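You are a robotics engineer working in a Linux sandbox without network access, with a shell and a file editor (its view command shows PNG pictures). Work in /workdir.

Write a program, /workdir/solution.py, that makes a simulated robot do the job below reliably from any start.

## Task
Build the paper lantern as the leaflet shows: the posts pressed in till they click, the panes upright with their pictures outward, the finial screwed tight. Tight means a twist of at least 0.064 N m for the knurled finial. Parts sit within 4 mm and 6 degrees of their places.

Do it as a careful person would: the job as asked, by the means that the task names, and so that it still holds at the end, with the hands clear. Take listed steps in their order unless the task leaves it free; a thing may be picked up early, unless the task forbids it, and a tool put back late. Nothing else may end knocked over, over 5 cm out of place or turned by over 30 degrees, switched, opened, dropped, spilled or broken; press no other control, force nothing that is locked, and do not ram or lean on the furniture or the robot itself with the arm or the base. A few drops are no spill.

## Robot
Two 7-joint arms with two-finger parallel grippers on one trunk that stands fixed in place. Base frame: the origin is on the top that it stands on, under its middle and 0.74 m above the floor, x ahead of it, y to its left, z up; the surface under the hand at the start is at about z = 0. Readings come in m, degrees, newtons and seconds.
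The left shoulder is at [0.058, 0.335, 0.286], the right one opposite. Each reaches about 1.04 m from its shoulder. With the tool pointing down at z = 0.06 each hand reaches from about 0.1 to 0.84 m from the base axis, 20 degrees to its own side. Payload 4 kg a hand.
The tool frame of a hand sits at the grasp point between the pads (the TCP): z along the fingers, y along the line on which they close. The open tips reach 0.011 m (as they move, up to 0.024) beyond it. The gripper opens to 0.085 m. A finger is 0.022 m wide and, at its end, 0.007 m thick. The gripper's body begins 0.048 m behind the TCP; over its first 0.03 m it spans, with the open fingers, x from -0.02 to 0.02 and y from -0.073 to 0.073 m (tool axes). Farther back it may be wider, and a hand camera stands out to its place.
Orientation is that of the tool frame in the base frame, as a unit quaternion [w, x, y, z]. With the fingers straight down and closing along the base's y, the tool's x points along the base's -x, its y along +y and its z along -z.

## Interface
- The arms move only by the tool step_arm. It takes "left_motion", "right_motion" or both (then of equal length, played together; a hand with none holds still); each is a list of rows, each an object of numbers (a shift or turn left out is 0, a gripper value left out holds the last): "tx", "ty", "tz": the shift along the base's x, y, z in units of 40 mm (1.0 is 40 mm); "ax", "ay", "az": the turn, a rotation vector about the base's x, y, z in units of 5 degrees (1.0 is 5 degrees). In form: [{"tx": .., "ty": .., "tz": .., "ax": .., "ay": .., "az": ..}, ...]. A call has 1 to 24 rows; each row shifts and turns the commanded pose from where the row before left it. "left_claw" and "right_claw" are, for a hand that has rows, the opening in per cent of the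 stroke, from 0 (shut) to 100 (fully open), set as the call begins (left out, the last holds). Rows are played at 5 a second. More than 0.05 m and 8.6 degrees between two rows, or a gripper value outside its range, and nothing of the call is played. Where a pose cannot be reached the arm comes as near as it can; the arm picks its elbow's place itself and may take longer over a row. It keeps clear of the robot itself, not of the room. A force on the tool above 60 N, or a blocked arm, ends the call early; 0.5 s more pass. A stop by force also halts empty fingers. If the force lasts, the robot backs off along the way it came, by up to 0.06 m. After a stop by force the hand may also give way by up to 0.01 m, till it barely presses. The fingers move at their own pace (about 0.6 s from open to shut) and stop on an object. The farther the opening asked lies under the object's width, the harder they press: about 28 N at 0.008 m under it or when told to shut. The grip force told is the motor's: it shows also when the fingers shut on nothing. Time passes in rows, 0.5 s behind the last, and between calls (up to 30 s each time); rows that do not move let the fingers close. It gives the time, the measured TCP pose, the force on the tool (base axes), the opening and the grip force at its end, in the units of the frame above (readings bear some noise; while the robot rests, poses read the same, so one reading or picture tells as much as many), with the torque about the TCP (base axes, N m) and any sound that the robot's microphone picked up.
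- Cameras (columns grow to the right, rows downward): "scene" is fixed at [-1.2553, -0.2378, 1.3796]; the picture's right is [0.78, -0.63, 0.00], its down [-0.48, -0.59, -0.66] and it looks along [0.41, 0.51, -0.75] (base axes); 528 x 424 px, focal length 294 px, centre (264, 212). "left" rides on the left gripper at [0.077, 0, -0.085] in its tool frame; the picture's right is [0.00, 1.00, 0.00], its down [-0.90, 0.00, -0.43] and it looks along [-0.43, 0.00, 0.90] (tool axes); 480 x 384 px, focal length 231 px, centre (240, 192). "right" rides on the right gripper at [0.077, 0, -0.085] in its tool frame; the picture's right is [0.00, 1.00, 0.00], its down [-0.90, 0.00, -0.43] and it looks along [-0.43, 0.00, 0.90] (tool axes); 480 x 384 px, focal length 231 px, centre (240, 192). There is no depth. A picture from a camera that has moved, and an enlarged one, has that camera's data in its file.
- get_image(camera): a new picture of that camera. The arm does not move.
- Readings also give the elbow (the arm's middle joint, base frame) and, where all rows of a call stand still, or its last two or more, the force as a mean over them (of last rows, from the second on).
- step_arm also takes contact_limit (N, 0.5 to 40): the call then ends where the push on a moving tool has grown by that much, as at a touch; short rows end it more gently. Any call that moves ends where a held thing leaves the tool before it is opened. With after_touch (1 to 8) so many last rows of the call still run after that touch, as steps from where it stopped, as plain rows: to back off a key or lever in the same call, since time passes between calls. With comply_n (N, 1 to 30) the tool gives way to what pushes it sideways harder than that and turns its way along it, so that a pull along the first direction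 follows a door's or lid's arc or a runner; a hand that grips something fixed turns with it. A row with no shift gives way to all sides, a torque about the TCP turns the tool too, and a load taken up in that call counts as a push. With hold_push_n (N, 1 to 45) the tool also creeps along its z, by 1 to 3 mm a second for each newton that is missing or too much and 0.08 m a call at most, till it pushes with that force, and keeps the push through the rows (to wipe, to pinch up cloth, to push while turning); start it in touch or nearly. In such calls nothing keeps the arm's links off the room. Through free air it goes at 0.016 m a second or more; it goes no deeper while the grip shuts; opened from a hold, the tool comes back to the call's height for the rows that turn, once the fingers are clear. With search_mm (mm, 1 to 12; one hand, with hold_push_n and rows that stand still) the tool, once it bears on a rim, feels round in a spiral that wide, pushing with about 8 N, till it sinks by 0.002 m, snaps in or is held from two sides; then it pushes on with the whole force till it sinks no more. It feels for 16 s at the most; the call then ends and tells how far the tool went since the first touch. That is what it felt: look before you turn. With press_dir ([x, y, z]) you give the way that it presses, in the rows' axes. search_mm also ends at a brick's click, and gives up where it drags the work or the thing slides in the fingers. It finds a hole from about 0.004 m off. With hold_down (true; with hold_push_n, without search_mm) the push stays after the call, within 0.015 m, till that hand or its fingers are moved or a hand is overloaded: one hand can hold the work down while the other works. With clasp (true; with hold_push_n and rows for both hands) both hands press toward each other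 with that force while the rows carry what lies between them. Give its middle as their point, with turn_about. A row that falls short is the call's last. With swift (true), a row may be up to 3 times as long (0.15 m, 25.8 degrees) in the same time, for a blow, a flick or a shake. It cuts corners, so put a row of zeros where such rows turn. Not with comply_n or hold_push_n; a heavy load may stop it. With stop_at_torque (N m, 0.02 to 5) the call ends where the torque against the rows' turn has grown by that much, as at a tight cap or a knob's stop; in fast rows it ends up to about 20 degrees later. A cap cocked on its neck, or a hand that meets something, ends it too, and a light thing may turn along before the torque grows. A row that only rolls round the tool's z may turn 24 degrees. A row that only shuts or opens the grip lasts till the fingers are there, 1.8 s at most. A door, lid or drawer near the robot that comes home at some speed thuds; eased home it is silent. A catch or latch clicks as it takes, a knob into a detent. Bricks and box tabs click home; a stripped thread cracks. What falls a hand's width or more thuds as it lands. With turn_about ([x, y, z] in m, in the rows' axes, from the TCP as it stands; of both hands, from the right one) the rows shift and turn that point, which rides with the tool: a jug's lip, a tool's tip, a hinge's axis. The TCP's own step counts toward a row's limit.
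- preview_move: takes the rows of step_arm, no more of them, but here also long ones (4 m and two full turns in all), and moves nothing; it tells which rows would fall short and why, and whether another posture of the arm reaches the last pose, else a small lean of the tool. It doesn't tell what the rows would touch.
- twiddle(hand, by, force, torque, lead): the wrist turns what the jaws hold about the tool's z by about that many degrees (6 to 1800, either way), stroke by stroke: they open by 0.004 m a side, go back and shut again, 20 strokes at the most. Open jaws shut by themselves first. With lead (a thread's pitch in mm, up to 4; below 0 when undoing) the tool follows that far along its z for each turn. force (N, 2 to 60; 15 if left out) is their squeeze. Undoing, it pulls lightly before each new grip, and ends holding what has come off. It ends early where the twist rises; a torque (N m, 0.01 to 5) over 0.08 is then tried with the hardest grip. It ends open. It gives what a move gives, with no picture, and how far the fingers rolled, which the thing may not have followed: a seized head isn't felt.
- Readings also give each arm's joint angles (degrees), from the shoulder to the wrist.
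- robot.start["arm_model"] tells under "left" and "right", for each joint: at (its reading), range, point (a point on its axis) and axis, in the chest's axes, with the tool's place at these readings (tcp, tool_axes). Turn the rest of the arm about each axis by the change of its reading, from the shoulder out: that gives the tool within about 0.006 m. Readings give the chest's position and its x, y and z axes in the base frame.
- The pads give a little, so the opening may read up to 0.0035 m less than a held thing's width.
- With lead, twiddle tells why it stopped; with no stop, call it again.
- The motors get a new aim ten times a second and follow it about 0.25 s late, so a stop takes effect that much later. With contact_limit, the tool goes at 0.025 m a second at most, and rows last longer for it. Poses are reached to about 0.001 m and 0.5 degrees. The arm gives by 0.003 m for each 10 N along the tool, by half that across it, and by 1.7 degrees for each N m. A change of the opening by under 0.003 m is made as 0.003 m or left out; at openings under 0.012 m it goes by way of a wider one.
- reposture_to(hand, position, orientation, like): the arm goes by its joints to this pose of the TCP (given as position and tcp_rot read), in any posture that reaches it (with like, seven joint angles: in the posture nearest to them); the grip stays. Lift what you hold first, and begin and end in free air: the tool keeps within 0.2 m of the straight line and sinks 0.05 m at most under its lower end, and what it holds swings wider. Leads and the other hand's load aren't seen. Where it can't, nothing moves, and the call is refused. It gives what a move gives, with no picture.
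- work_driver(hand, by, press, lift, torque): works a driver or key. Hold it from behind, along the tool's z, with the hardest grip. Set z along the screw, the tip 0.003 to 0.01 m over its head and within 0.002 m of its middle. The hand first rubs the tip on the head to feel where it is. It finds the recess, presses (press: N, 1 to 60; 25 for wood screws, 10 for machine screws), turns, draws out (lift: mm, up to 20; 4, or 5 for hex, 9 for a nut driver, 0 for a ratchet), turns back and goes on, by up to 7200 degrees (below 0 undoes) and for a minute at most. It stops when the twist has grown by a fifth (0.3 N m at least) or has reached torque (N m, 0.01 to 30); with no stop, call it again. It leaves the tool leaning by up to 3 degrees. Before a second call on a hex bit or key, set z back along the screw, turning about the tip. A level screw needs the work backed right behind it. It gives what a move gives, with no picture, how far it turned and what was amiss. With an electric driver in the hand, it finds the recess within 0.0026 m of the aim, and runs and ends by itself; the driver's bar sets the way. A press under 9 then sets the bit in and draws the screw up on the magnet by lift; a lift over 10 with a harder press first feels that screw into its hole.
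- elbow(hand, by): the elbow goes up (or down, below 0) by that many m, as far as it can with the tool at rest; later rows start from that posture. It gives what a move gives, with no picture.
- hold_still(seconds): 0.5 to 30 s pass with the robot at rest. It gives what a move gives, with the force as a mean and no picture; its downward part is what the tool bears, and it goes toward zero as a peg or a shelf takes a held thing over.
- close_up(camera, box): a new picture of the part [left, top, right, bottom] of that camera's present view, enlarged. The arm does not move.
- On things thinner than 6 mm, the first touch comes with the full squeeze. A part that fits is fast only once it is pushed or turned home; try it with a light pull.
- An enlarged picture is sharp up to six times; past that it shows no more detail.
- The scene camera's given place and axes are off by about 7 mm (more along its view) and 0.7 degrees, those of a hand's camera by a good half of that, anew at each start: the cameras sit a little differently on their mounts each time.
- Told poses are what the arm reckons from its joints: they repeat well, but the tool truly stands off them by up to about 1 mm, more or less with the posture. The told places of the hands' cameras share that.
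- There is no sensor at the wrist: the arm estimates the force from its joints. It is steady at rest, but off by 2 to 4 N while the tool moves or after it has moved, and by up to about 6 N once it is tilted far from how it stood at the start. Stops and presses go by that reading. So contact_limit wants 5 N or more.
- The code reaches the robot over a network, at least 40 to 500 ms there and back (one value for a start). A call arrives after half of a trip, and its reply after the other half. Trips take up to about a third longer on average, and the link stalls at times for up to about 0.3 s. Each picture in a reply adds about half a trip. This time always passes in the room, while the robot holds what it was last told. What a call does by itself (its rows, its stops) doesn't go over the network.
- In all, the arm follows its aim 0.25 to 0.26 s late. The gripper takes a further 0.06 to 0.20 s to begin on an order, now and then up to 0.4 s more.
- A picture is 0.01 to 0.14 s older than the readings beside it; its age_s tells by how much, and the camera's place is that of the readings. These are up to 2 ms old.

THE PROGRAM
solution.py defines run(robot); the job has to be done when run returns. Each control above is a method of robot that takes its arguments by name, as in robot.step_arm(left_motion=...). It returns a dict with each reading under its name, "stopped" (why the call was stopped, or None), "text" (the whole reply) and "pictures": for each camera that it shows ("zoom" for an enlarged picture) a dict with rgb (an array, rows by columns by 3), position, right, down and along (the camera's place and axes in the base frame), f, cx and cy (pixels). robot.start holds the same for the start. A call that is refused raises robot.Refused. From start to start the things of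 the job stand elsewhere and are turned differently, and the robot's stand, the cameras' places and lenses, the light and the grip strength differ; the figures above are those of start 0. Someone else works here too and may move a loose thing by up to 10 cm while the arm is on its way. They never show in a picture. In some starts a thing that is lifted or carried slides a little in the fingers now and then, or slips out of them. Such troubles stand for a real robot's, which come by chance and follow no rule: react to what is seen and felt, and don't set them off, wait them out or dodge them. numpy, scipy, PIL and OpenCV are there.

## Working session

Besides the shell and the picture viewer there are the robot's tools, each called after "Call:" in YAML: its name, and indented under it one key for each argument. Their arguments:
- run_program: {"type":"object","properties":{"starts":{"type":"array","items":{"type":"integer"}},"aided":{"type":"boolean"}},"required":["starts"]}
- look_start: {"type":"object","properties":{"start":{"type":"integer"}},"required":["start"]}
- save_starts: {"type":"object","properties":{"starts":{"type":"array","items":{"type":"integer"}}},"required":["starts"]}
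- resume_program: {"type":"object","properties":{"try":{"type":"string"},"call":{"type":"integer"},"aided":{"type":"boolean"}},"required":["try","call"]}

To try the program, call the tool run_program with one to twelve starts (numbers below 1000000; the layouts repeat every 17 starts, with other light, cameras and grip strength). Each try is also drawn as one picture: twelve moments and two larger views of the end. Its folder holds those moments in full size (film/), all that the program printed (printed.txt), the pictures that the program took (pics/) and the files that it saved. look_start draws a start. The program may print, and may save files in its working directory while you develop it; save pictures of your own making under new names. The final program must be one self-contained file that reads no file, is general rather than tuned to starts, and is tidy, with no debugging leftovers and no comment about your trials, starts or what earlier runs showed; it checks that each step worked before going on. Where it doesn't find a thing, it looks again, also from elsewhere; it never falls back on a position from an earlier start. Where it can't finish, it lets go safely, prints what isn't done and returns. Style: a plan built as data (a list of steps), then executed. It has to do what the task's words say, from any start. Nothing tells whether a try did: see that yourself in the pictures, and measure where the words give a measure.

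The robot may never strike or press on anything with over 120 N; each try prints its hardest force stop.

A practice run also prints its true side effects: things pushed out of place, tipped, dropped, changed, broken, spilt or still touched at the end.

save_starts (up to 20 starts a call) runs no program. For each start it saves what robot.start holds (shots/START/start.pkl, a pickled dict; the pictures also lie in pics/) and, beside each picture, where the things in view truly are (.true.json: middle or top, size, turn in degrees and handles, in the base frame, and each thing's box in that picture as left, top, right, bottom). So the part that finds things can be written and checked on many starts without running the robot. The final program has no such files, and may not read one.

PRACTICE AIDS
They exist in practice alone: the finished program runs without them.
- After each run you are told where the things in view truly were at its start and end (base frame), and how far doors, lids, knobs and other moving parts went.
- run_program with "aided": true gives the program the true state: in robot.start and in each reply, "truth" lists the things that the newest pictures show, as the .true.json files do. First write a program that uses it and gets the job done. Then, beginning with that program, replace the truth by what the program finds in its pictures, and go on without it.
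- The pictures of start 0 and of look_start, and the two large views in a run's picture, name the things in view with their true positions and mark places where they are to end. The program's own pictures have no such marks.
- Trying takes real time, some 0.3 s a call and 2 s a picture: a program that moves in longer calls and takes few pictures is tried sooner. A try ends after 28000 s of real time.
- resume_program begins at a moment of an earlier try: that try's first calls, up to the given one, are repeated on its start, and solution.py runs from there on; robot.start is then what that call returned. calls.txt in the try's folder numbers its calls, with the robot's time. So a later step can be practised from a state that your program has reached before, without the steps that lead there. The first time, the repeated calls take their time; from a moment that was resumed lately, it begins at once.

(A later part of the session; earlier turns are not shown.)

Call:
run_program:
  starts: [191,195,196,201,203,204,205,206]
  aided: true

```text
start 191: the program ran to its end; ended at 952 s after 484 calls; force stops 0; side effects: none; picture: runs/026_start191/film.png
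truly, at the start (base frame, m): battery tea light middle [0.424, -0.031, 0.019], turned 100.0 degrees; star pane middle [0.246, 0.296, 0.058], turned -85.0 degrees; tree pane middle [0.182, 0.174, 0.058], turned -85.0 degrees; moon pane middle [0.172, 0.289, 0.058], turned -85.0 degrees; house pane middle [0.262, 0.181, 0.058], turned -85.0 degrees; lantern roof middle [0.414, -0.256, 0.029], turned -87.0 degrees; grooved post middle [0.239, -0.281, 0.069], turned -83.0 degrees; grooved post middle [0.299, -0.274, 0.069], turned -83.0 degrees; grooved post middle [0.246, -0.34, 0.069], turned -83.0 degrees; grooved post middle [0.306, -0.333, 0.069], turned -83.0 degrees; leaflet middle [0.604, -0.02, 0.133], turned -90.0 degrees; lantern base middle [0.3, 0.0, 0.013], turned -90.0 degrees; post rack middle [0.272, -0.307, 0.011], turned -83.0 degrees; folded pink t-shirt middle [0.539, 0.335, 0.031], turned 91.0 degrees; folded pink t-shirt middle [0.54, 0.344, 0.01], turned 89.0 degrees; pane rack middle [0.214, 0.235, 0.011], turned -85.0 degrees
truly, at the end (base frame, m): battery tea light middle [0.3, 0.001, 0.039], turned 99.0 degrees; star pane middle [0.256, 0.0, 0.078], turned -90.0 degrees; tree pane middle [0.3, -0.044, 0.078], turned 0.0 degrees; moon pane middle [0.299, 0.045, 0.078], turned -180.0 degrees; house pane middle [0.345, 0.0, 0.078], turned 90.0 degrees; lantern roof middle [0.3, 0.0, 0.153], turned -89.0 degrees; grooved post middle [0.345, -0.045, 0.073], turned -90.0 degrees; grooved post middle [0.345, 0.045, 0.073], turned -90.0 degrees; grooved post middle [0.255, -0.045, 0.073], turned -90.0 degrees; grooved post middle [0.255, 0.045, 0.073], turned -90.0 degrees; teal pen cap middle [0.501, -0.674, 0.036], turned 90.0 degrees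; pink t-shirt middle [0.528, 0.684, 0.03], its own corners (two of the hem, then the upper outer ends) [[0.563, 0.672, 0.002], [0.554, 0.614, 0.002], [0.573, 0.651, 0.023], [0.494, 0.683, 0.002]], the middle of its top edge [0.496, 0.62, 0.002], 21% lying open
The lantern is built.

start 195: the program ran to its end; ended at 978 s after 488 calls; force stops 0; side effects: none; picture: runs/026_start195/film.png
truly, at the start (base frame, m): battery tea light middle [0.323, -0.302, 0.019], turned -164.0 degrees; star pane middle [0.355, 0.395, 0.058], turned -108.0 degrees; tree pane middle [0.249, 0.307, 0.058], turned -108.0 degrees; moon pane middle [0.284, 0.417, 0.058], turned -108.0 degrees; house pane middle [0.325, 0.282, 0.058], turned -108.0 degrees; lantern roof middle [0.422, -0.115, 0.029], turned -88.0 degrees; grooved post middle [0.249, -0.11, 0.069], turned -83.0 degrees; grooved post middle [0.309, -0.103, 0.069], turned -83.0 degrees; grooved post middle [0.256, -0.17, 0.069], turned -83.0 degrees; grooved post middle [0.315, -0.163, 0.069], turned -83.0 degrees; knurled finial middle [0.32, -0.016, 0.012], turned 34.0 degrees; post rack middle [0.282, -0.137, 0.011], turned -83.0 degrees; leaflet middle [0.604, 0.08, 0.133], turned -90.0 degrees; folded pink t-shirt middle [0.539, 0.435, 0.031], turned 91.0 degrees; folded pink t-shirt middle [0.54, 0.444, 0.01], turned 89.0 degrees; pane rack middle [0.302, 0.351, 0.011], turned -108.0 degrees
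truly, at the end (base frame, m): battery tea light middle [0.3, 0.1, 0.039], turned -164.0 degrees; star pane middle [0.255, 0.1, 0.078], turned -90.0 degrees; tree pane middle [0.299, 0.055, 0.078], turned 0.0 degrees; moon pane middle [0.3, 0.145, 0.078], turned 180.0 degrees; house pane middle [0.345, 0.099, 0.078], turned 90.0 degrees; lantern roof middle [0.3, 0.101, 0.153], turned -90.0 degrees; grooved post middle [0.255, 0.055, 0.073], turned -90.0 degrees; grooved post middle [0.345, 0.145, 0.073], turned -90.0 degrees; grooved post middle [0.255, 0.145, 0.073], turned -90.0 degrees; grooved post middle [0.345, 0.055, 0.073], turned -90.0 degrees; knurled finial middle [0.3, 0.101, 0.188], turned -103.0 degrees; teal pen cap middle [0.501, -0.574, 0.036], turned 90.0 degrees; leaflet middle [0.297, -0.785, 0.133], turned 90.0 degrees; folded pink t-shirt middle [0.539, 0.435, 0.031], turned 91.0 degrees; peg board middle [0.53, -0.6, 0.012], turned 90.0 degrees; brass ring middle [0.56, -0.574, 0.016], turned 90.0 degrees
sliding in the tree pane: the tree pane sticks in the grooves
The lantern is built.

start 196: the program ran to its end; ended at 1079 s after 554 calls; force stops 0; side effects: none; picture: runs/026_start196/film.png
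truly, at the start (base frame, m): battery tea light middle [0.423, -0.183, 0.019], turned 80.0 degrees; star pane middle [0.204, 0.207, 0.058], turned -64.0 degrees; tree pane middle [0.189, 0.07, 0.058], turned -64.0 degrees; moon pane middle [0.137, 0.174, 0.058], turned -64.0 degrees; house pane middle [0.26, 0.105, 0.058], turned -64.0 degrees; lantern roof middle [0.413, -0.332, 0.029], turned -170.0 degrees; grooved post middle [0.201, -0.294, 0.069], turned -63.0 degrees; grooved post middle [0.254, -0.267, 0.069], turned -63.0 degrees; grooved post middle [0.228, -0.347, 0.069], turned -63.0 degrees; grooved post middle [0.281, -0.32, 0.069], turned -63.0 degrees; knurled finial middle [0.253, -0.437, 0.012], turned -125.0 degrees; lantern base middle [0.3, -0.1, 0.013], turned -90.0 degrees; teal pen cap middle [0.501, -0.774, 0.036], turned 90.0 degrees; leaflet middle [0.604, -0.12, 0.133], turned -90.0 degrees; brass ring middle [0.56, -0.774, 0.016], turned 90.0 degrees; peg board middle [0.53, -0.8, 0.012], turned 90.0 degrees
truly, at the end (base frame, m): battery tea light middle [0.3, -0.101, 0.039], turned 50.0 degrees; star pane middle [0.255, -0.1, 0.078], turned -90.0 degrees; tree pane middle [0.301, -0.145, 0.078], turned 0.0 degrees; moon pane middle [0.3, -0.055, 0.078], turned 180.0 degrees; house pane middle [0.344, -0.099, 0.078], turned 90.0 degrees; lantern roof middle [0.3, -0.1, 0.153], turned -179.0 degrees; grooved post middle [0.345, -0.055, 0.073], turned -90.0 degrees; grooved post middle [0.345, -0.145, 0.073], turned -90.0 degrees; grooved post middle [0.255, -0.145, 0.073], turned -90.0 degrees; grooved post middle [0.255, -0.055, 0.073], turned -90.0 degrees; knurled finial middle [0.3, -0.1, 0.188], turned 61.0 degrees; pink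 t-shirt middle [0.529, 0.583, 0.03], its own corners (two of the hem, then the upper outer ends) [[0.564, 0.572, 0.002], [0.554, 0.514, 0.002], [0.573, 0.551, 0.023], [0.494, 0.583, 0.002]], the middle of its top edge [0.496, 0.52, 0.002], 21% lying open; teal pen cap middle [0.501, -0.774, 0.036], turned 90.0 degrees
sliding in the house pane: the house pane has left the fingers
sliding in the moon pane: the moon pane has left the fingers
The lantern is built.

start 201: the program ran to its end; ended at 1021 s after 470 calls; force stops 0; side effects: none; picture: runs/026_start201/film.png
truly, at the start (base frame, m): battery tea light middle [0.186, -0.1, 0.019], turned -40.0 degrees; tree pane middle [0.19, 0.222, 0.058], turned -125.0 degrees; moon pane middle [0.256, 0.318, 0.058], turned -125.0 degrees; house pane middle [0.256, 0.177, 0.058], turned -125.0 degrees; lantern roof middle [0.42, -0.187, 0.029], turned -89.0 degrees; grooved post middle [0.317, -0.256, 0.069], turned -95.0 degrees; grooved post middle [0.252, -0.31, 0.069], turned -95.0 degrees; grooved post middle [0.312, -0.316, 0.069], turned -95.0 degrees; leaflet middle [0.604, -0.02, 0.133], turned -90.0 degrees; post rack middle [0.285, -0.283, 0.011], turned -95.0 degrees; lantern base middle [0.3, 0.0, 0.013], turned -90.0 degrees; folded pink t-shirt middle [0.539, 0.335, 0.031], turned 91.0 degrees; folded pink t-shirt middle [0.54, 0.344, 0.01], turned 89.0 degrees
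truly, at the end (base frame, m): battery tea light middle [0.3, 0.0, 0.039], turned -41.0 degrees; star pane middle [0.255, 0.002, 0.078], turned -92.0 degrees; tree pane middle [0.299, -0.044, 0.078], turned -2.0 degrees; moon pane middle [0.302, 0.046, 0.078], turned 178.0 degrees; house pane middle [0.344, 0.0, 0.078], turned 88.0 degrees; lantern roof middle [0.3, 0.001, 0.153], turned -91.0 degrees; grooved post middle [0.346, 0.045, 0.073], turned -92.0 degrees; grooved post middle [0.253, -0.043, 0.073], turned -92.0 degrees; grooved post middle [0.343, -0.045, 0.073], turned -92.0 degrees; grooved post middle [0.256, 0.047, 0.073], turned -92.0 degrees; knurled finial middle [0.3, 0.001, 0.188], turned 77.0 degrees; teal pen cap middle [0.501, -0.674, 0.036], turned 90.0 degrees; pink t-shirt middle [0.528, 0.684, 0.03], its own corners (two of the hem, then the upper outer ends) [[0.563, 0.672, 0.002], [0.554, 0.614, 0.002], [0.573, 0.651, 0.023], [0.494, 0.683, 0.002]], the middle of its top edge [0.496, 0.62, 0.002], 21% lying open
The lantern is built.

start 203: the program ran to its end; ended at 890 s after 463 calls; force stops 0; side effects: none; picture: runs/026_start203/film.png
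truly, at the start (base frame, m): battery tea light middle [0.46, 0.009, 0.019], turned 78.0 degrees; star pane middle [0.261, 0.261, 0.058], turned -87.0 degrees; tree pane middle [0.194, 0.141, 0.058], turned -87.0 degrees; moon pane middle [0.187, 0.257, 0.058], turned -87.0 degrees; house pane middle [0.274, 0.146, 0.058], turned -87.0 degrees; lantern roof middle [0.385, -0.231, 0.029], turned -109.0 degrees; grooved post middle [0.158, -0.34, 0.069], turned -58.0 degrees; grooved post middle [0.209, -0.308, 0.069], turned -58.0 degrees; grooved post middle [0.19, -0.39, 0.069], turned -58.0 degrees; grooved post middle [0.241, -0.358, 0.069], turned -58.0 degrees; leaflet middle [0.604, -0.07, 0.133], turned -90.0 degrees; lantern base middle [0.3, -0.05, 0.013], turned -90.0 degrees; folded pink t-shirt middle [0.539, 0.285, 0.031], turned 91.0 degrees; teal pen cap middle [0.501, -0.724, 0.036], turned 90.0 degrees; folded pink t-shirt middle [0.54, 0.294, 0.01], turned 89.0 degrees; brass ring middle [0.56, -0.724, 0.016], turned 90.0 degrees
truly, at the end (base frame, m): battery tea light middle [0.299, -0.051, 0.039], turned 138.0 degrees; star pane middle [0.255, -0.05, 0.078], turned -90.0 degrees; tree pane middle [0.301, -0.095, 0.078], turned 0.0 degrees; moon pane middle [0.3, -0.004, 0.078], turned 180.0 degrees; house pane middle [0.344, -0.05, 0.078], turned 90.0 degrees; lantern roof middle [0.3, -0.05, 0.153], turned -89.0 degrees; grooved post middle [0.255, -0.005, 0.073], turned -90.0 degrees; grooved post middle [0.255, -0.095, 0.073], turned 0.0 degrees; grooved post middle [0.345, -0.095, 0.073], turned 0.0 degrees; grooved post middle [0.345, -0.005, 0.073], turned -91.0 degrees; knurled finial middle [0.3, -0.05, 0.188], turned 90.0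 degrees; pink t-shirt middle [0.529, 0.634, 0.03], its own corners (two of the hem, then the upper outer ends) [[0.563, 0.622, 0.002], [0.554, 0.564, 0.002], [0.573, 0.601, 0.023], [0.494, 0.633, 0.002]], the middle of its top edge [0.496, 0.57, 0.002], 21% lying open; teal pen cap middle [0.501, -0.724, 0.036], turned 90.0 degrees
The lantern is built.

start 204: the program ran to its end; ended at 997 s after 460 calls; force stops 0; side effects: none; picture: runs/026_start204/film.png
truly, at the start (base frame, m): battery tea light middle [0.337, 0.007, 0.019], turned 74.0 degrees; star pane middle [0.427, 0.345, 0.058], turned -157.0 degrees; tree pane middle [0.291, 0.368, 0.058], turned -157.0 degrees; moon pane middle [0.398, 0.413, 0.058], turned -157.0 degrees; house pane middle [0.323, 0.294, 0.058], turned -157.0 degrees; lantern roof middle [0.211, -0.069, 0.029], turned -117.0 degrees; grooved post middle [0.075, 0.158, 0.069], turned -120.0 degrees; grooved post middle [0.127, 0.128, 0.069], turned -120.0 degrees; grooved post middle [0.045, 0.106, 0.069], turned -120.0 degrees; grooved post middle [0.097, 0.076, 0.069], turned -120.0 degrees; knurled finial middle [0.209, -0.229, 0.012], turned 171.0 degrees; leaflet middle [0.483, -0.087, 0.133], turned -135.0 degrees; lantern base middle [0.283, 0.141, 0.013], turned -135.0 degrees; pane rack middle [0.359, 0.356, 0.011], turned -157.0 degrees; post rack middle [0.086, 0.117, 0.011], turned -120.0 degrees; folded pink t-shirt middle [0.689, 0.209, 0.031], turned 46.0 degrees
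truly, at the end (base frame, m): battery tea light middle [0.284, 0.142, 0.039], turned 29.0 degrees; star pane middle [0.252, 0.173, 0.078], turned -135.0 degrees; tree pane middle [0.251, 0.109, 0.078], turned -45.0 degrees; moon pane middle [0.315, 0.172, 0.078], turned 135.0 degrees; house pane middle [0.314, 0.109, 0.078], turned 45.0 degrees; lantern roof middle [0.283, 0.141, 0.153], turned -134.0 degrees; grooved post middle [0.283, 0.205, 0.073], turned -135.0 degrees; grooved post middle [0.219, 0.142, 0.073], turned -135.0 degrees; grooved post middle [0.346, 0.141, 0.073], turned -135.0 degrees; grooved post middle [0.283, 0.078, 0.073], turned -135.0 degrees; knurled finial middle [0.283, 0.141, 0.188], turned 46.0 degrees
The lantern is built.

start 205: the program ran to its end; ended at 1130 s after 537 calls; force stops 0; side effects: none; picture: runs/026_start205/film.png
truly, at the start (base frame, m): battery tea light middle [0.242, -0.278, 0.019], turned 176.0 degrees; star pane middle [0.268, 0.406, 0.058], turned -90.0 degrees; tree pane middle [0.194, 0.29, 0.058], turned -90.0 degrees; moon pane middle [0.194, 0.406, 0.058], turned -90.0 degrees; house pane middle [0.274, 0.29, 0.058], turned -90.0 degrees; lantern roof middle [0.378, -0.084, 0.029], turned -174.0 degrees; grooved post middle [0.211, -0.047, 0.069], turned -126.0 degrees; grooved post middle [0.259, -0.082, 0.069], turned -126.0 degrees; grooved post middle [0.176, -0.096, 0.069], turned -126.0 degrees; grooved post middle [0.224, -0.131, 0.069], turned -126.0 degrees; knurled finial middle [0.437, 0.181, 0.012], turned 46.0 degrees; leaflet middle [0.604, 0.08, 0.133], turned -90.0 degrees; folded pink t-shirt middle [0.539, 0.435, 0.031], turned 91.0 degrees; lantern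 base middle [0.3, 0.1, 0.013], turned -90.0 degrees; post rack middle [0.218, -0.089, 0.011], turned -126.0 degrees; folded pink t-shirt middle [0.54, 0.443, 0.01], turned 89.0 degrees
truly, at the end (base frame, m): battery tea light middle [0.3, 0.1, 0.039], turned 175.0 degrees; star pane middle [0.255, 0.1, 0.078], turned -90.0 degrees; tree pane middle [0.3, 0.056, 0.078], turned 0.0 degrees; moon pane middle [0.301, 0.145, 0.078], turned -180.0 degrees; house pane middle [0.345, 0.099, 0.078], turned 90.0 degrees; lantern roof middle [0.3, 0.1, 0.153], turned -179.0 degrees; grooved post middle [0.345, 0.055, 0.073], turned -90.0 degrees; grooved post middle [0.345, 0.145, 0.073], turned -91.0 degrees; grooved post middle [0.255, 0.055, 0.073], turned -90.0 degrees; grooved post middle [0.255, 0.145, 0.073], turned -90.0 degrees; knurled finial middle [0.3, 0.1, 0.188], turned 45.0 degrees; teal pen cap middle [0.501, -0.574, 0.036], turned 90.0 degrees; leaflet middle [0.296, -0.785, 0.133], turned 90.0 degrees; peg board middle [0.53, -0.6, 0.012], turned 90.0 degrees; folded pink t-shirt middle [0.539, 0.435, 0.031], turned 91.0 degrees; brass ring middle [0.56, -0.574, 0.016], turned 90.0 degrees
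pressing in post 1: the post has left the fingers
putting on the roof: the roof has left the fingers
The lantern is built.

start 206: the program ran to its end; ended at 990 s after 505 calls; force stops 0; side effects: none; picture: runs/026_start206/film.png
truly, at the start (base frame, m): battery tea light middle [0.421, -0.313, 0.019], turned 31.0 degrees; star pane middle [0.301, 0.34, 0.058], turned -75.0 degrees; tree pane middle [0.26, 0.208, 0.058], turned -75.0 degrees; moon pane middle [0.23, 0.32, 0.058], turned -75.0 degrees; house pane middle [0.337, 0.229, 0.058], turned -75.0 degrees; lantern roof middle [0.405, -0.2, 0.029], turned -90.0 degrees; grooved post middle [0.196, -0.26, 0.069], turned -67.0 degrees; grooved post middle [0.251, -0.236, 0.069], turned -67.0 degrees; grooved post middle [0.22, -0.315, 0.069], turned -67.0 degrees; grooved post middle [0.275, -0.291, 0.069], turned -67.0 degrees; knurled finial middle [0.43, 0.017, 0.012], turned 55.0 degrees; leaflet middle [0.604, -0.02, 0.133], turned -90.0 degrees; folded pink t-shirt middle [0.539, 0.335, 0.031], turned 91.0 degrees; folded pink t-shirt middle [0.54, 0.344, 0.01], turned 89.0 degrees; post rack middle [0.236, -0.275, 0.011], turned -67.0 degrees; lantern base middle [0.3, 0.0, 0.013], turned -90.0 degrees
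truly, at the end (base frame, m): battery tea light middle [0.302, 0.0, 0.039], turned 31.0 degrees; star pane middle [0.256, -0.001, 0.078], turned -90.0 degrees; tree pane middle [0.301, -0.045, 0.078], turned 0.0 degrees; moon pane middle [0.301, 0.044, 0.078], turned 180.0 degrees; house pane middle [0.345, 0.0, 0.078], turned 90.0 degrees; lantern roof middle [0.3, 0.0, 0.153], turned -89.0 degrees; grooved post middle [0.345, -0.045, 0.073], turned -90.0 degrees; grooved post middle [0.255, -0.045, 0.073], turned -90.0 degrees; grooved post middle [0.255, 0.045, 0.073], turned 0.0 degrees; grooved post middle [0.345, 0.045, 0.073], turned -90.0 degrees; knurled finial middle [0.3, 0.0, 0.188], turned -104.0 degrees; teal pen cap middle [0.501, -0.674, 0.036], turned 90.0 degrees; pink t-shirt middle [0.528, 0.684, 0.03], its own corners (two of the hem, then the upper outer ends) [[0.563, 0.672, 0.002], [0.554, 0.614, 0.002], [0.573, 0.651, 0.023], [0.494, 0.683, 0.002]], the middle of its top edge [0.496, 0.62, 0.002], 21% lying open
standing the finial up: the finial has left the fingers
The lantern is built.
```

```bash
cd /workdir && ls && cp -r src my/src_026 && python3 chk.py 026 && wc -l src/*.py
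```

```text
build.sh
chk.py
cstat.py
dat.py
devtail.py
dv.py
ed.py
lc.sh
lg.sh
lib0.py
log.txt
mm.py
mont.py
my
o_cal.py
o_col.py
o_exp.py
o_f2.py
o_feas.py
o_fig.py
o_gr.py
o_lay.py
o_lost.py
o_map.py
o_over.py
o_shape.py
o_shape2.py
o_side.py
o_slips.py
o_sur.py
o_top.py
o_tpl.py
off.py
pics
runs
shots
solution.py
src
start0
t_survey.py
tab.py
tile.py
tr.py
026_start191 L4 ['t952'] OK []
026_start195 L8 ['t978'] OK ['the tree pane sticks in the grooves']
026_start196 L9 ['t1079'] OK ['the house pane has left the fingers', 'the moon pane has left the fingers']
026_start201 L14 ['t1021'] OK []
026_start203 L16 ['t890'] OK []
026_start204 L0 ['t997'] OK []
026_start205 L1 ['t1130'] OK ['the post has left the fingers', 'the roof has left the fingers']
026_start206 L2 ['t990'] OK ['the finial has left the fingers']
   151 src/00_head.py
   309 src/10_shapes.py
   513 src/20_sight.py
   263 src/30_hand.py
   481 src/40_scene.py
   774 src/50_job.py
  2491 total
```

```bash
cd /workdir && cat src/00_head.py src/10_shapes.py
```

```text
"""Builds the paper lantern: posts, tea light, panes, roof and finial.

The hand cameras find every part by its colour and outline and measure it again in the
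fingers. The job is a list of steps; each step is checked before the next one begins.
Lengths are in metres, angles in degrees, poses are 4 x 4 matrices in the base frame.
"""
import collections
import contextlib
import dataclasses
import functools
import heapq
import itertools
import math

import cv2
import numpy as np
from scipy.ndimage import gaussian_filter, map_coordinates
from scipy.spatial import ConvexHull
from scipy.spatial.transform import Rotation
from scipy.special import expit

MM = 0.001
UP = np.array([0.0, 0.0, 1.0])
WORK_CENTRE, WORK_RADIUS = np.array([0.3, 0.0, 0.0]), 0.58
STROKE = 0.085
STILL = {"tx": 0.0}


class Trouble(Exception):
    """An action did not turn out as it should."""


class NoGrasp(Trouble):
    """No hand can take a part from where it is to where it should go."""


# ---------------------------------------------------------------- poses

def shift(x=0.0, y=0.0, z=0.0):
    pose = np.eye(4)
    pose[:3, 3] = x, y, z
    return pose


def turn(x=0.0, y=0.0, z=0.0):
    """A turn by a rotation vector in degrees."""
    pose = np.eye(4)
    pose[:3, :3] = cv2.Rodrigues(np.radians([x, y, z]))[0]
    return pose


def inverse(pose):
    back = np.eye(4)
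    back[:3, :3] = pose[:3, :3].T
    back[:3, 3] = -pose[:3, :3].T @ pose[:3, 3]
    return back


def apply(pose, points):
    return np.asarray(points, float) @ pose[:3, :3].T + pose[:3, 3]


def unit(vector):
    return vector / np.maximum(np.linalg.norm(vector, axis=-1, keepdims=True), 1e-12)


def wrap(angle, period=360.0):
    return (angle + period / 2) % period - period / 2


def azimuth(vector):
    return math.degrees(math.atan2(vector[1], vector[0]))


def angle_between(a, b):
    return math.degrees(math.acos(np.clip(unit(a) @ unit(b), -1.0, 1.0)))


def difference(start, end):
    """The shift and the turn (base axes) that lead from one pose to another."""
    spin = Rotation.from_matrix(end[:3, :3] @ start[:3, :3].T).as_rotvec(degrees=True)
    return end[:3, 3] - start[:3, 3], spin


def moved(pose, offset=(0, 0, 0), spin=(0, 0, 0)):
    """The pose shifted along, and turned in place about, the base axes."""
    result = turn(*spin) @ pose
    result[:3, 3] = pose[:3, 3] + offset
    return result


def raised(pose, height):
    return moved(pose, height * UP)


def at_height(pose, z):
    return raised(pose, z - pose[2, 3])


def gap(a, b):
    """Distance and angle between two poses."""
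    offset, spin = difference(a, b)
    return np.linalg.norm(offset), np.linalg.norm(spin)


def pointing_down(heading, lean=0.0):
    """Tool axes with the camera looking toward heading; lean turns its view downward."""
    return turn(z=heading) @ turn(y=180.0 + lean)


def plumb(pose):
    """A tool pose turned in place to point straight down."""
    return shift(*pose[:3, 3]) @ pointing_down(azimuth(pose[:3, 1]) - 90)


class Frame:
    """A pose that may ride on another frame."""

    def __init__(self, pose=None, carrier=None):
        self.pose, self.carrier = pose, carrier

    @property
    def world(self):
        return self.pose if self.carrier is None else self.carrier.world @ self.pose

    def attach(self, carrier):
        """Changes the carrier and stays in place."""
        self.pose = self.world if carrier is None else inverse(carrier.world) @ self.world
        self.carrier = carrier


def best_outcome(frames, starts, trial):
    """Runs a trial from several poses of the first frame; keeps and gives the best outcome."""
    def put(poses):
        for frame, pose in zip(frames, poses):
            frame.pose = pose

    before, outcomes = [frame.pose for frame in frames[1:]], []
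    for start in starts:
        put([start, *before])
        outcomes.append((trial(), [frame.pose for frame in frames]))
    outcome, poses = max(outcomes, key=lambda pair: pair[0])
    put(poses)
    return outcome


def slid(pose):
    """A pose, and those a little up and down its own axis."""
    return [pose @ shift(z=slide * MM) for slide in (0, -12, 12)]


# ---------------------------------------------------------------- shapes

class Solid:
    """A convex body. Its paint names the colour that lies within its outline."""

    def __init__(self, corners, paint=None):
        hull = ConvexHull(corners)
        self.corners, self.paint = hull.points[hull.vertices], paint
        self.planes = np.unique(hull.equations.round(7), axis=0)
        face, corner = np.nonzero(hull.neighbors > np.arange(len(hull.neighbors))[:, None])
        self.ends = hull.points[hull.simplices[face[:, None], (corner[:, None] + [1, 2]) % 3]]
        self.faces = hull.equations[np.stack([face, hull.neighbors[face, corner]], axis=1)]

    def distance(self, points):
        """How far the points lie outside, at least; below 0 inside."""
        return (points @ self.planes[:, :3].T + self.planes[:, 3]).max(axis=-1)

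    def entry(self, eye, rays):
        """At which multiple of each ray it enters the body; infinite where it does not."""
        height = self.planes[:, :3] @ eye + self.planes[:, 3]
        slope = rays @ self.planes[:, :3].T
        crossing = -height / np.where(np.abs(slope) < 1e-9, 1e-9, slope)
        falling = slope <= -1e-9
        near = np.where(falling, crossing, -np.inf).max(axis=-1)
        far = np.where(falling, np.inf, crossing).min(axis=-1)
        return np.where((near < far) & (near > 0), near, np.inf)

    def dots(self, spacing):
        """Points along all its edges."""
        counts = np.ceil(np.linalg.norm(self.ends[:, 1] - self.ends[:, 0], axis=1) / spacing).astype(int)
        return np.vstack([self.corners] + [np.linspace(*ends, n + 1)[1:-1] for ends, n in zip(self.ends, counts)])

    def outline(self, eye):
        """The edges that bound the body as seen from the eye."""
        facing = self.faces[..., :3] @ eye + self.faces[..., 3] > 0
        return self.ends[facing[:, 0] != facing[:, 1]]


def block(x, y, z, paint=None):
    """A box from three ranges in mm; a single number is a half width."""
    ranges = [(-r, r) if np.isscalar(r) else r for r in (x, y, z)]
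    return Solid(np.array(list(itertools.product(*ranges))) * MM, paint)


def stack(levels, paint=None, sides=4):
    """A square or round body from (height, half width) levels in mm."""
    angles = np.radians((np.arange(sides) + 0.5) * 360 / sides)
    ring = np.column_stack([np.cos(angles), np.sin(angles)]) / (math.sqrt(0.5) if sides == 4 else 1)
    return Solid([np.append(xy * half, z) * MM for z, half in levels for xy in ring], paint)


def disc(height, radius):
    """A round, flat mark."""
    return stack([(height, radius), (height + 0.05, radius)], sides=24)


def placed(solid, pose):
    return Solid(apply(pose, solid.corners), solid.paint)


def limb(start, end, radius):
    """A round rod between two points."""
    balls = radius * 1.06 * unit(np.array([d for d in itertools.product((-1, 0, 1), repeat=3) if any(d)]))
    return Solid(np.vstack([start + balls, end + balls]))


class Thing(Frame):
    """A rigid thing: its solids, the flat marks on them and after how many degrees it repeats."""

    def __init__(self, name, solids, marks=(), period=360.0):
        super().__init__()
        self.name, self.solids, self.marks, self.period = name, solids, list(marks), period
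        self.paint = solids[0].paint
        self.corners = np.vstack([solid.corners for solid in solids])
        self.centre = (self.corners.min(0) + self.corners.max(0)) / 2
        self.radius = np.linalg.norm(self.corners - self.centre, axis=1).max()
        self.rests = [np.eye(4)]
        self.last_seen, self.askew = None, False

    @property
    def extent(self):
        return apply(self.world, self.corners)

    @property
    def middle(self):
        return apply(self.world, self.centre)

    @property
    def holder(self):
        return self.carrier if isinstance(self.carrier, Hand) else None

    @property
    def upright(self):
        return self.world[2, 2] > 0.9

    def forget(self):
        """Gives up the thing's pose; where it was last stays as a hint."""
        if self.pose is not None:
            self.last_seen, self.pose, self.carrier = self.middle * [1, 1, 0], None, None

    def distance(self, points):
        local = apply(inverse(self.world), points)
        return np.min([solid.distance(local) for solid in self.solids], axis=0)

    def entry(self, eye, rays):
        back = inverse(self.world)
        eye, rays = apply(back, eye), rays @ back[:3, :3].T
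        return np.min([solid.entry(eye, rays) for solid in self.solids], axis=0)


@dataclasses.dataclass(eq=False)
class Grasp:
    """A way to hold a part."""

    pose: np.ndarray     # of the tool, in the part's frame
    width: float         # of the part between the pads
    price: float         # 0 for the firmest hold
    clasp: float = 0.0   # the opening to ask for; near the width, the grip is gentle
    plunge: float = 0.0  # how much deeper the fingers feel their way before they shut

    @property
    def open_width(self):
        return min(self.width + 0.022, STROKE)

    def on(self, part):
        """The tool's pose for taking a part. A round part turns to the pads, so they may close level."""
        pose = part.world @ self.pose
        if part.period > 1 or part.holder:
            return pose
        skew = wrap(math.degrees(math.atan2(pose[2, 1], pose[2, 2])), 180)
        pivot = shift(z=tip_reach(self.width) - 5 * MM)
        return pose @ pivot @ turn(x=-np.clip(skew, -15, 15)) @ inverse(pivot)


def grasps_of(width, holds, headings, leans=range(-90, 91, 15), **manner):
    """Grasps from lengths in mm.

    A hold is a point (y, z) that the fingers point at, and the depth by which their tips reach
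    beyond it. The first hold is the firmest.
    """
    return [Grasp(shift(0, y * MM, z * MM) @ pointing_down(heading, lean)
                  @ shift(z=depth * MM - tip_reach(width * MM)), width * MM, 0.4 * rank, **manner)
            for heading in headings for lean in leans for rank, (y, z, depth) in enumerate(holds)]


class Part(Thing):
    """A thing to be fitted.

    It has grasps to fit it with, and passing ones that leave those free for the other hand.
    On the table it rests at one of its tilts. It is doubtful while it is not known which way
    round it is, and presumed while it is only thought to have dropped into its place.
    """

    def __init__(self, name, solids, period, tilts, grasps, passing=(), marks=()):
        super().__init__(name, solids, marks, period)
        self.grasps, self.passing = grasps, list(passing)
        self.steep_grasps = [grasp for grasp in grasps if grasp.pose[2, 2] < -0.999]
        self.rests = [self.resting(tilt) for tilt in tilts]
        self.grasp, self.doubtful, self.presumed = None, False, False

    @property
    def ready(self):
        """Whether a hand holds it as it is to be fitted."""
        return self.holder is not None and self.grasp in self.grasps and not self.doubtful

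    def lost_near(self, place):
        return (self.pose is None and self.last_seen is not None
                and np.linalg.norm((self.last_seen - place[:3, 3])[:2]) < 0.015)

    def resting(self, tilt):
        pose = turn(y=tilt) @ shift(*-self.centre)
        return raised(pose, -apply(pose, self.corners)[:, 2].min())


class Pane(Part):
    """A pane; turned by one of its symmetries it keeps its outline."""

    def __init__(self, picture, paint):
        self.symmetries = [shift(z=52.25 * MM) @ flip @ shift(z=-52.25 * MM)
                           for flip in (turn(), turn(z=180), turn(y=180), turn(x=180))]
        holds = [(0, 90, 14), (10, 90, 14), (-10, 90, 14), (0, 96, 9), (10, 96, 9), (-10, 96, 9)]
        grasps = grasps_of(2.4, holds, (90, -90), range(-60, 61, 15))
        holds = [(0, 52.25 + along, 0) for along in (0, -14, 14, -28, 28)]
        passing = grasps_of(79.2, holds, (0, 180), (-90, 90), clasp=75 * MM, plunge=5 * MM)
        passing += grasps_of(2.4, [(28, 52.25, 8), (-28, 52.25, 8)], (90, -90), (-120, -90, -60, 60, 90, 120))
        passing += [dataclasses.replace(grasp, pose=self.symmetries[3] @ grasp.pose) for grasp in grasps]
        solids = [block(1.2, 39.6, (0, 104.5), paint)]
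        super().__init__(f"{picture} pane", solids, 180, (90,), grasps, grasps + passing)


def fixed(name, solids, pose=np.eye(4)):
    thing = Thing(name, solids)
    thing.pose = pose
    return thing


# Each part has its origin under its middle. The lantern's x points away from the white mark,
# a pane's x away from its picture.
SOCKETS = [shift(x * MM, y * MM, 14 * MM) for x in (45, -45) for y in (45, -45)]
TEA_LIGHT_PLACE = shift(z=20 * MM)
PANE_PLACES = {side: turn(z=angle) @ shift(-45 * MM, 0, 26 * MM)
               for side, angle in (("front", 0), ("right", 90), ("back", 180), ("left", -90))}
ROOF_PLACE = shift(z=124 * MM)
FINIAL_LOOSE, FINIAL_HOME = shift(z=54 * MM), shift(z=48 * MM)
POST_SLOTS = [shift(x * MM, y * MM, 10 * MM) for x in (30, -30) for y in (30, -30)]
PANE_SLOTS = [shift(x * MM, y * MM, 6 * MM) for x in (39.7, -39.7) for y in (58, -58)]
SQUARE, ROUND = range(0, 360, 90), range(0, 360, 30)


def make_base():
    flat = (26.0, 26.05)
    marks = [block((-65.5, -55.5), 25, flat, "white"), disc(26, 20.5)]
    marks += [placed(block(6, 6, flat), at_height(socket, 0)) for socket in SOCKETS]
    return Thing("base", [block(66, 66, (0, 26), "brown")], marks, period=90)


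def make_post():
    solids = [stack([(12, 9), (110, 9), (118, 7.5)], "dark wood"),
              block(5.5, 5.5, (0, 12), "light wood")]
    grasps = grasps_of(18, [(0, 98, 14), (0, 98, 5), (0, 98, -2)], SQUARE, range(-30, 31, 15))
    holds = [(0, z, depth) for depth in (6, 1) for z in (50, 34, 66, 22)]
    passing = grasps_of(18, holds, SQUARE, (-110, -90, -65, 65, 90, 110))
    return Part("post", solids, 90, (90,), grasps, passing)


def make_tea_light():
    solids = [stack([(0, 19.1), (18.4, 19.1)], "white", 24),
              stack([(18.4, 2.2), (26, 4.9), (38, 0.8)], "brass", 12)]
    grasps = grasps_of(38, [(0, 13, 5.5)], range(0, 360, 15), clasp=33 * MM)
    return Part("tea light", solids, 1, (0, 90, 133), grasps, marks=[disc(18.4, 19.1)])


def make_roof():
    solids = [stack([(12.7, 58.2), (30.5, 16)], "orange"), block(61.8, 61.8, (0, 12.7), "wood"),
              block(15.8, 15.8, (29.5, 48)), stack([(48, 3), (56.5, 3)], "brass", 8)]
    return Part("roof", solids, 90, (0,), grasps_of(32, [(0, 41, 7.5), (0, 41, 4)], SQUARE))


def make_finial():
    solids = [stack([(0, 11.75), (15.2, 11.75)], "brass", 24),
              stack([(16, 3.5), (22.5, 6.7), (26, 5.7), (31.8, 0.9)], "brass", 16)]
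    grasps = grasps_of(24, [(0, 8, 5.5), (0, 13, 3.5), (0, 9, 1.5)], ROUND)
    return Part("finial", solids, 1, (0, 90, 121), grasps, marks=[disc(15.2, 11.25)])


def make_post_rack():
    return Thing("post rack", [block(52, 52, (0, 22), "light wood")], period=90)


def make_pane_rack():
    return Thing("pane rack", [block(58, 108, (0, 22), "light wood")], period=180)


def make_leaflet():
    corners = [(x, y, z) for y in (-210, 210) for x, z in ((-96, 0), (96, 0), (0, 265))]
    return Thing("leaflet", [Solid(np.array(corners) * MM, "paper")], period=180)


def make_mast():
    return fixed("mast", [stack([(0, 54), (80, 54)], sides=12), block((-120, 78), 30, (75, 118)),
                          block(22, 22, (100, 1000))])


def tip_reach(opening):
    """How far the finger tips reach beyond the TCP."""
    return float(np.interp(opening, [0, 0.02, 0.039, 0.06, STROKE], [24, 24, 22.4, 18.5, 11])) * MM


def gripper(opening):
    """The gripper's solids in the tool frame; the first two are its finger tips."""
    half, tip = opening / 2 / MM, tip_reach(opening) / MM
    knuckle = 61 + 13 * opening / STROKE
    finger = [(11, half, tip), (11, half + 7.5, tip), (11, half + 14, tip - 18),
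              (11, half, tip - 38), (11, half + 14, tip - 38)]
    link = [(14, half + 4, tip - 36), (14, half + 17, tip - 30), (20, half + 33, tip - 46),
            (20, knuckle, -60), (20, knuckle, -95), (20, 10, -95), (20, 10, -55)]
    solids = [Solid([np.array([sx * x, sy * y, z]) * MM for x, y, z in part for sx in (-1, 1)])
              for part in (finger, link) for sy in (-1, 1)]
    return solids + [block(20, 38, (-80, -48)), stack([(-78, 39), (-170, 46)], sides=12),
                     block((-53, -35), 18, (-120, -80)), block((62, 98), 14, (-120, -79)),
                     block((30, 76), 46, (-156, -124))]


@functools.cache
def gripper_dots(millimetres):
    """Points all over the hand at an opening, and the room that each of them wants."""
    solids = gripper(millimetres * MM) + [stack([(-170, 47), (-350, 47)], sides=10)]
    tips = np.vstack([solid.dots(5 * MM) for solid in solids[:2]])
    rest = np.vstack([solid.dots(11 * MM) for solid in solids[2:]])
    return np.vstack([tips, rest]), np.repeat([1.2 * MM, 5 * MM], [len(tips), len(rest)])


def room(points, obstacles):
    """How far each point is from the table and from the nearest obstacle."""
    gaps = points[:, 2].copy()
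    for thing in obstacles:
        near = np.linalg.norm(points - thing.middle, axis=1) < thing.radius + 0.06
        if near.any():
            gaps[near] = np.minimum(gaps[near], thing.distance(points[near]))
    return gaps


def clearance(pose, opening, obstacles):
    """The room to spare around the whole hand, and around all but its finger tips."""
    points, wanted = gripper_dots(round(opening / MM))
    spare = room(apply(pose, points), obstacles) - wanted
    return spare.min(), spare[wanted > 2 * MM].min()
```

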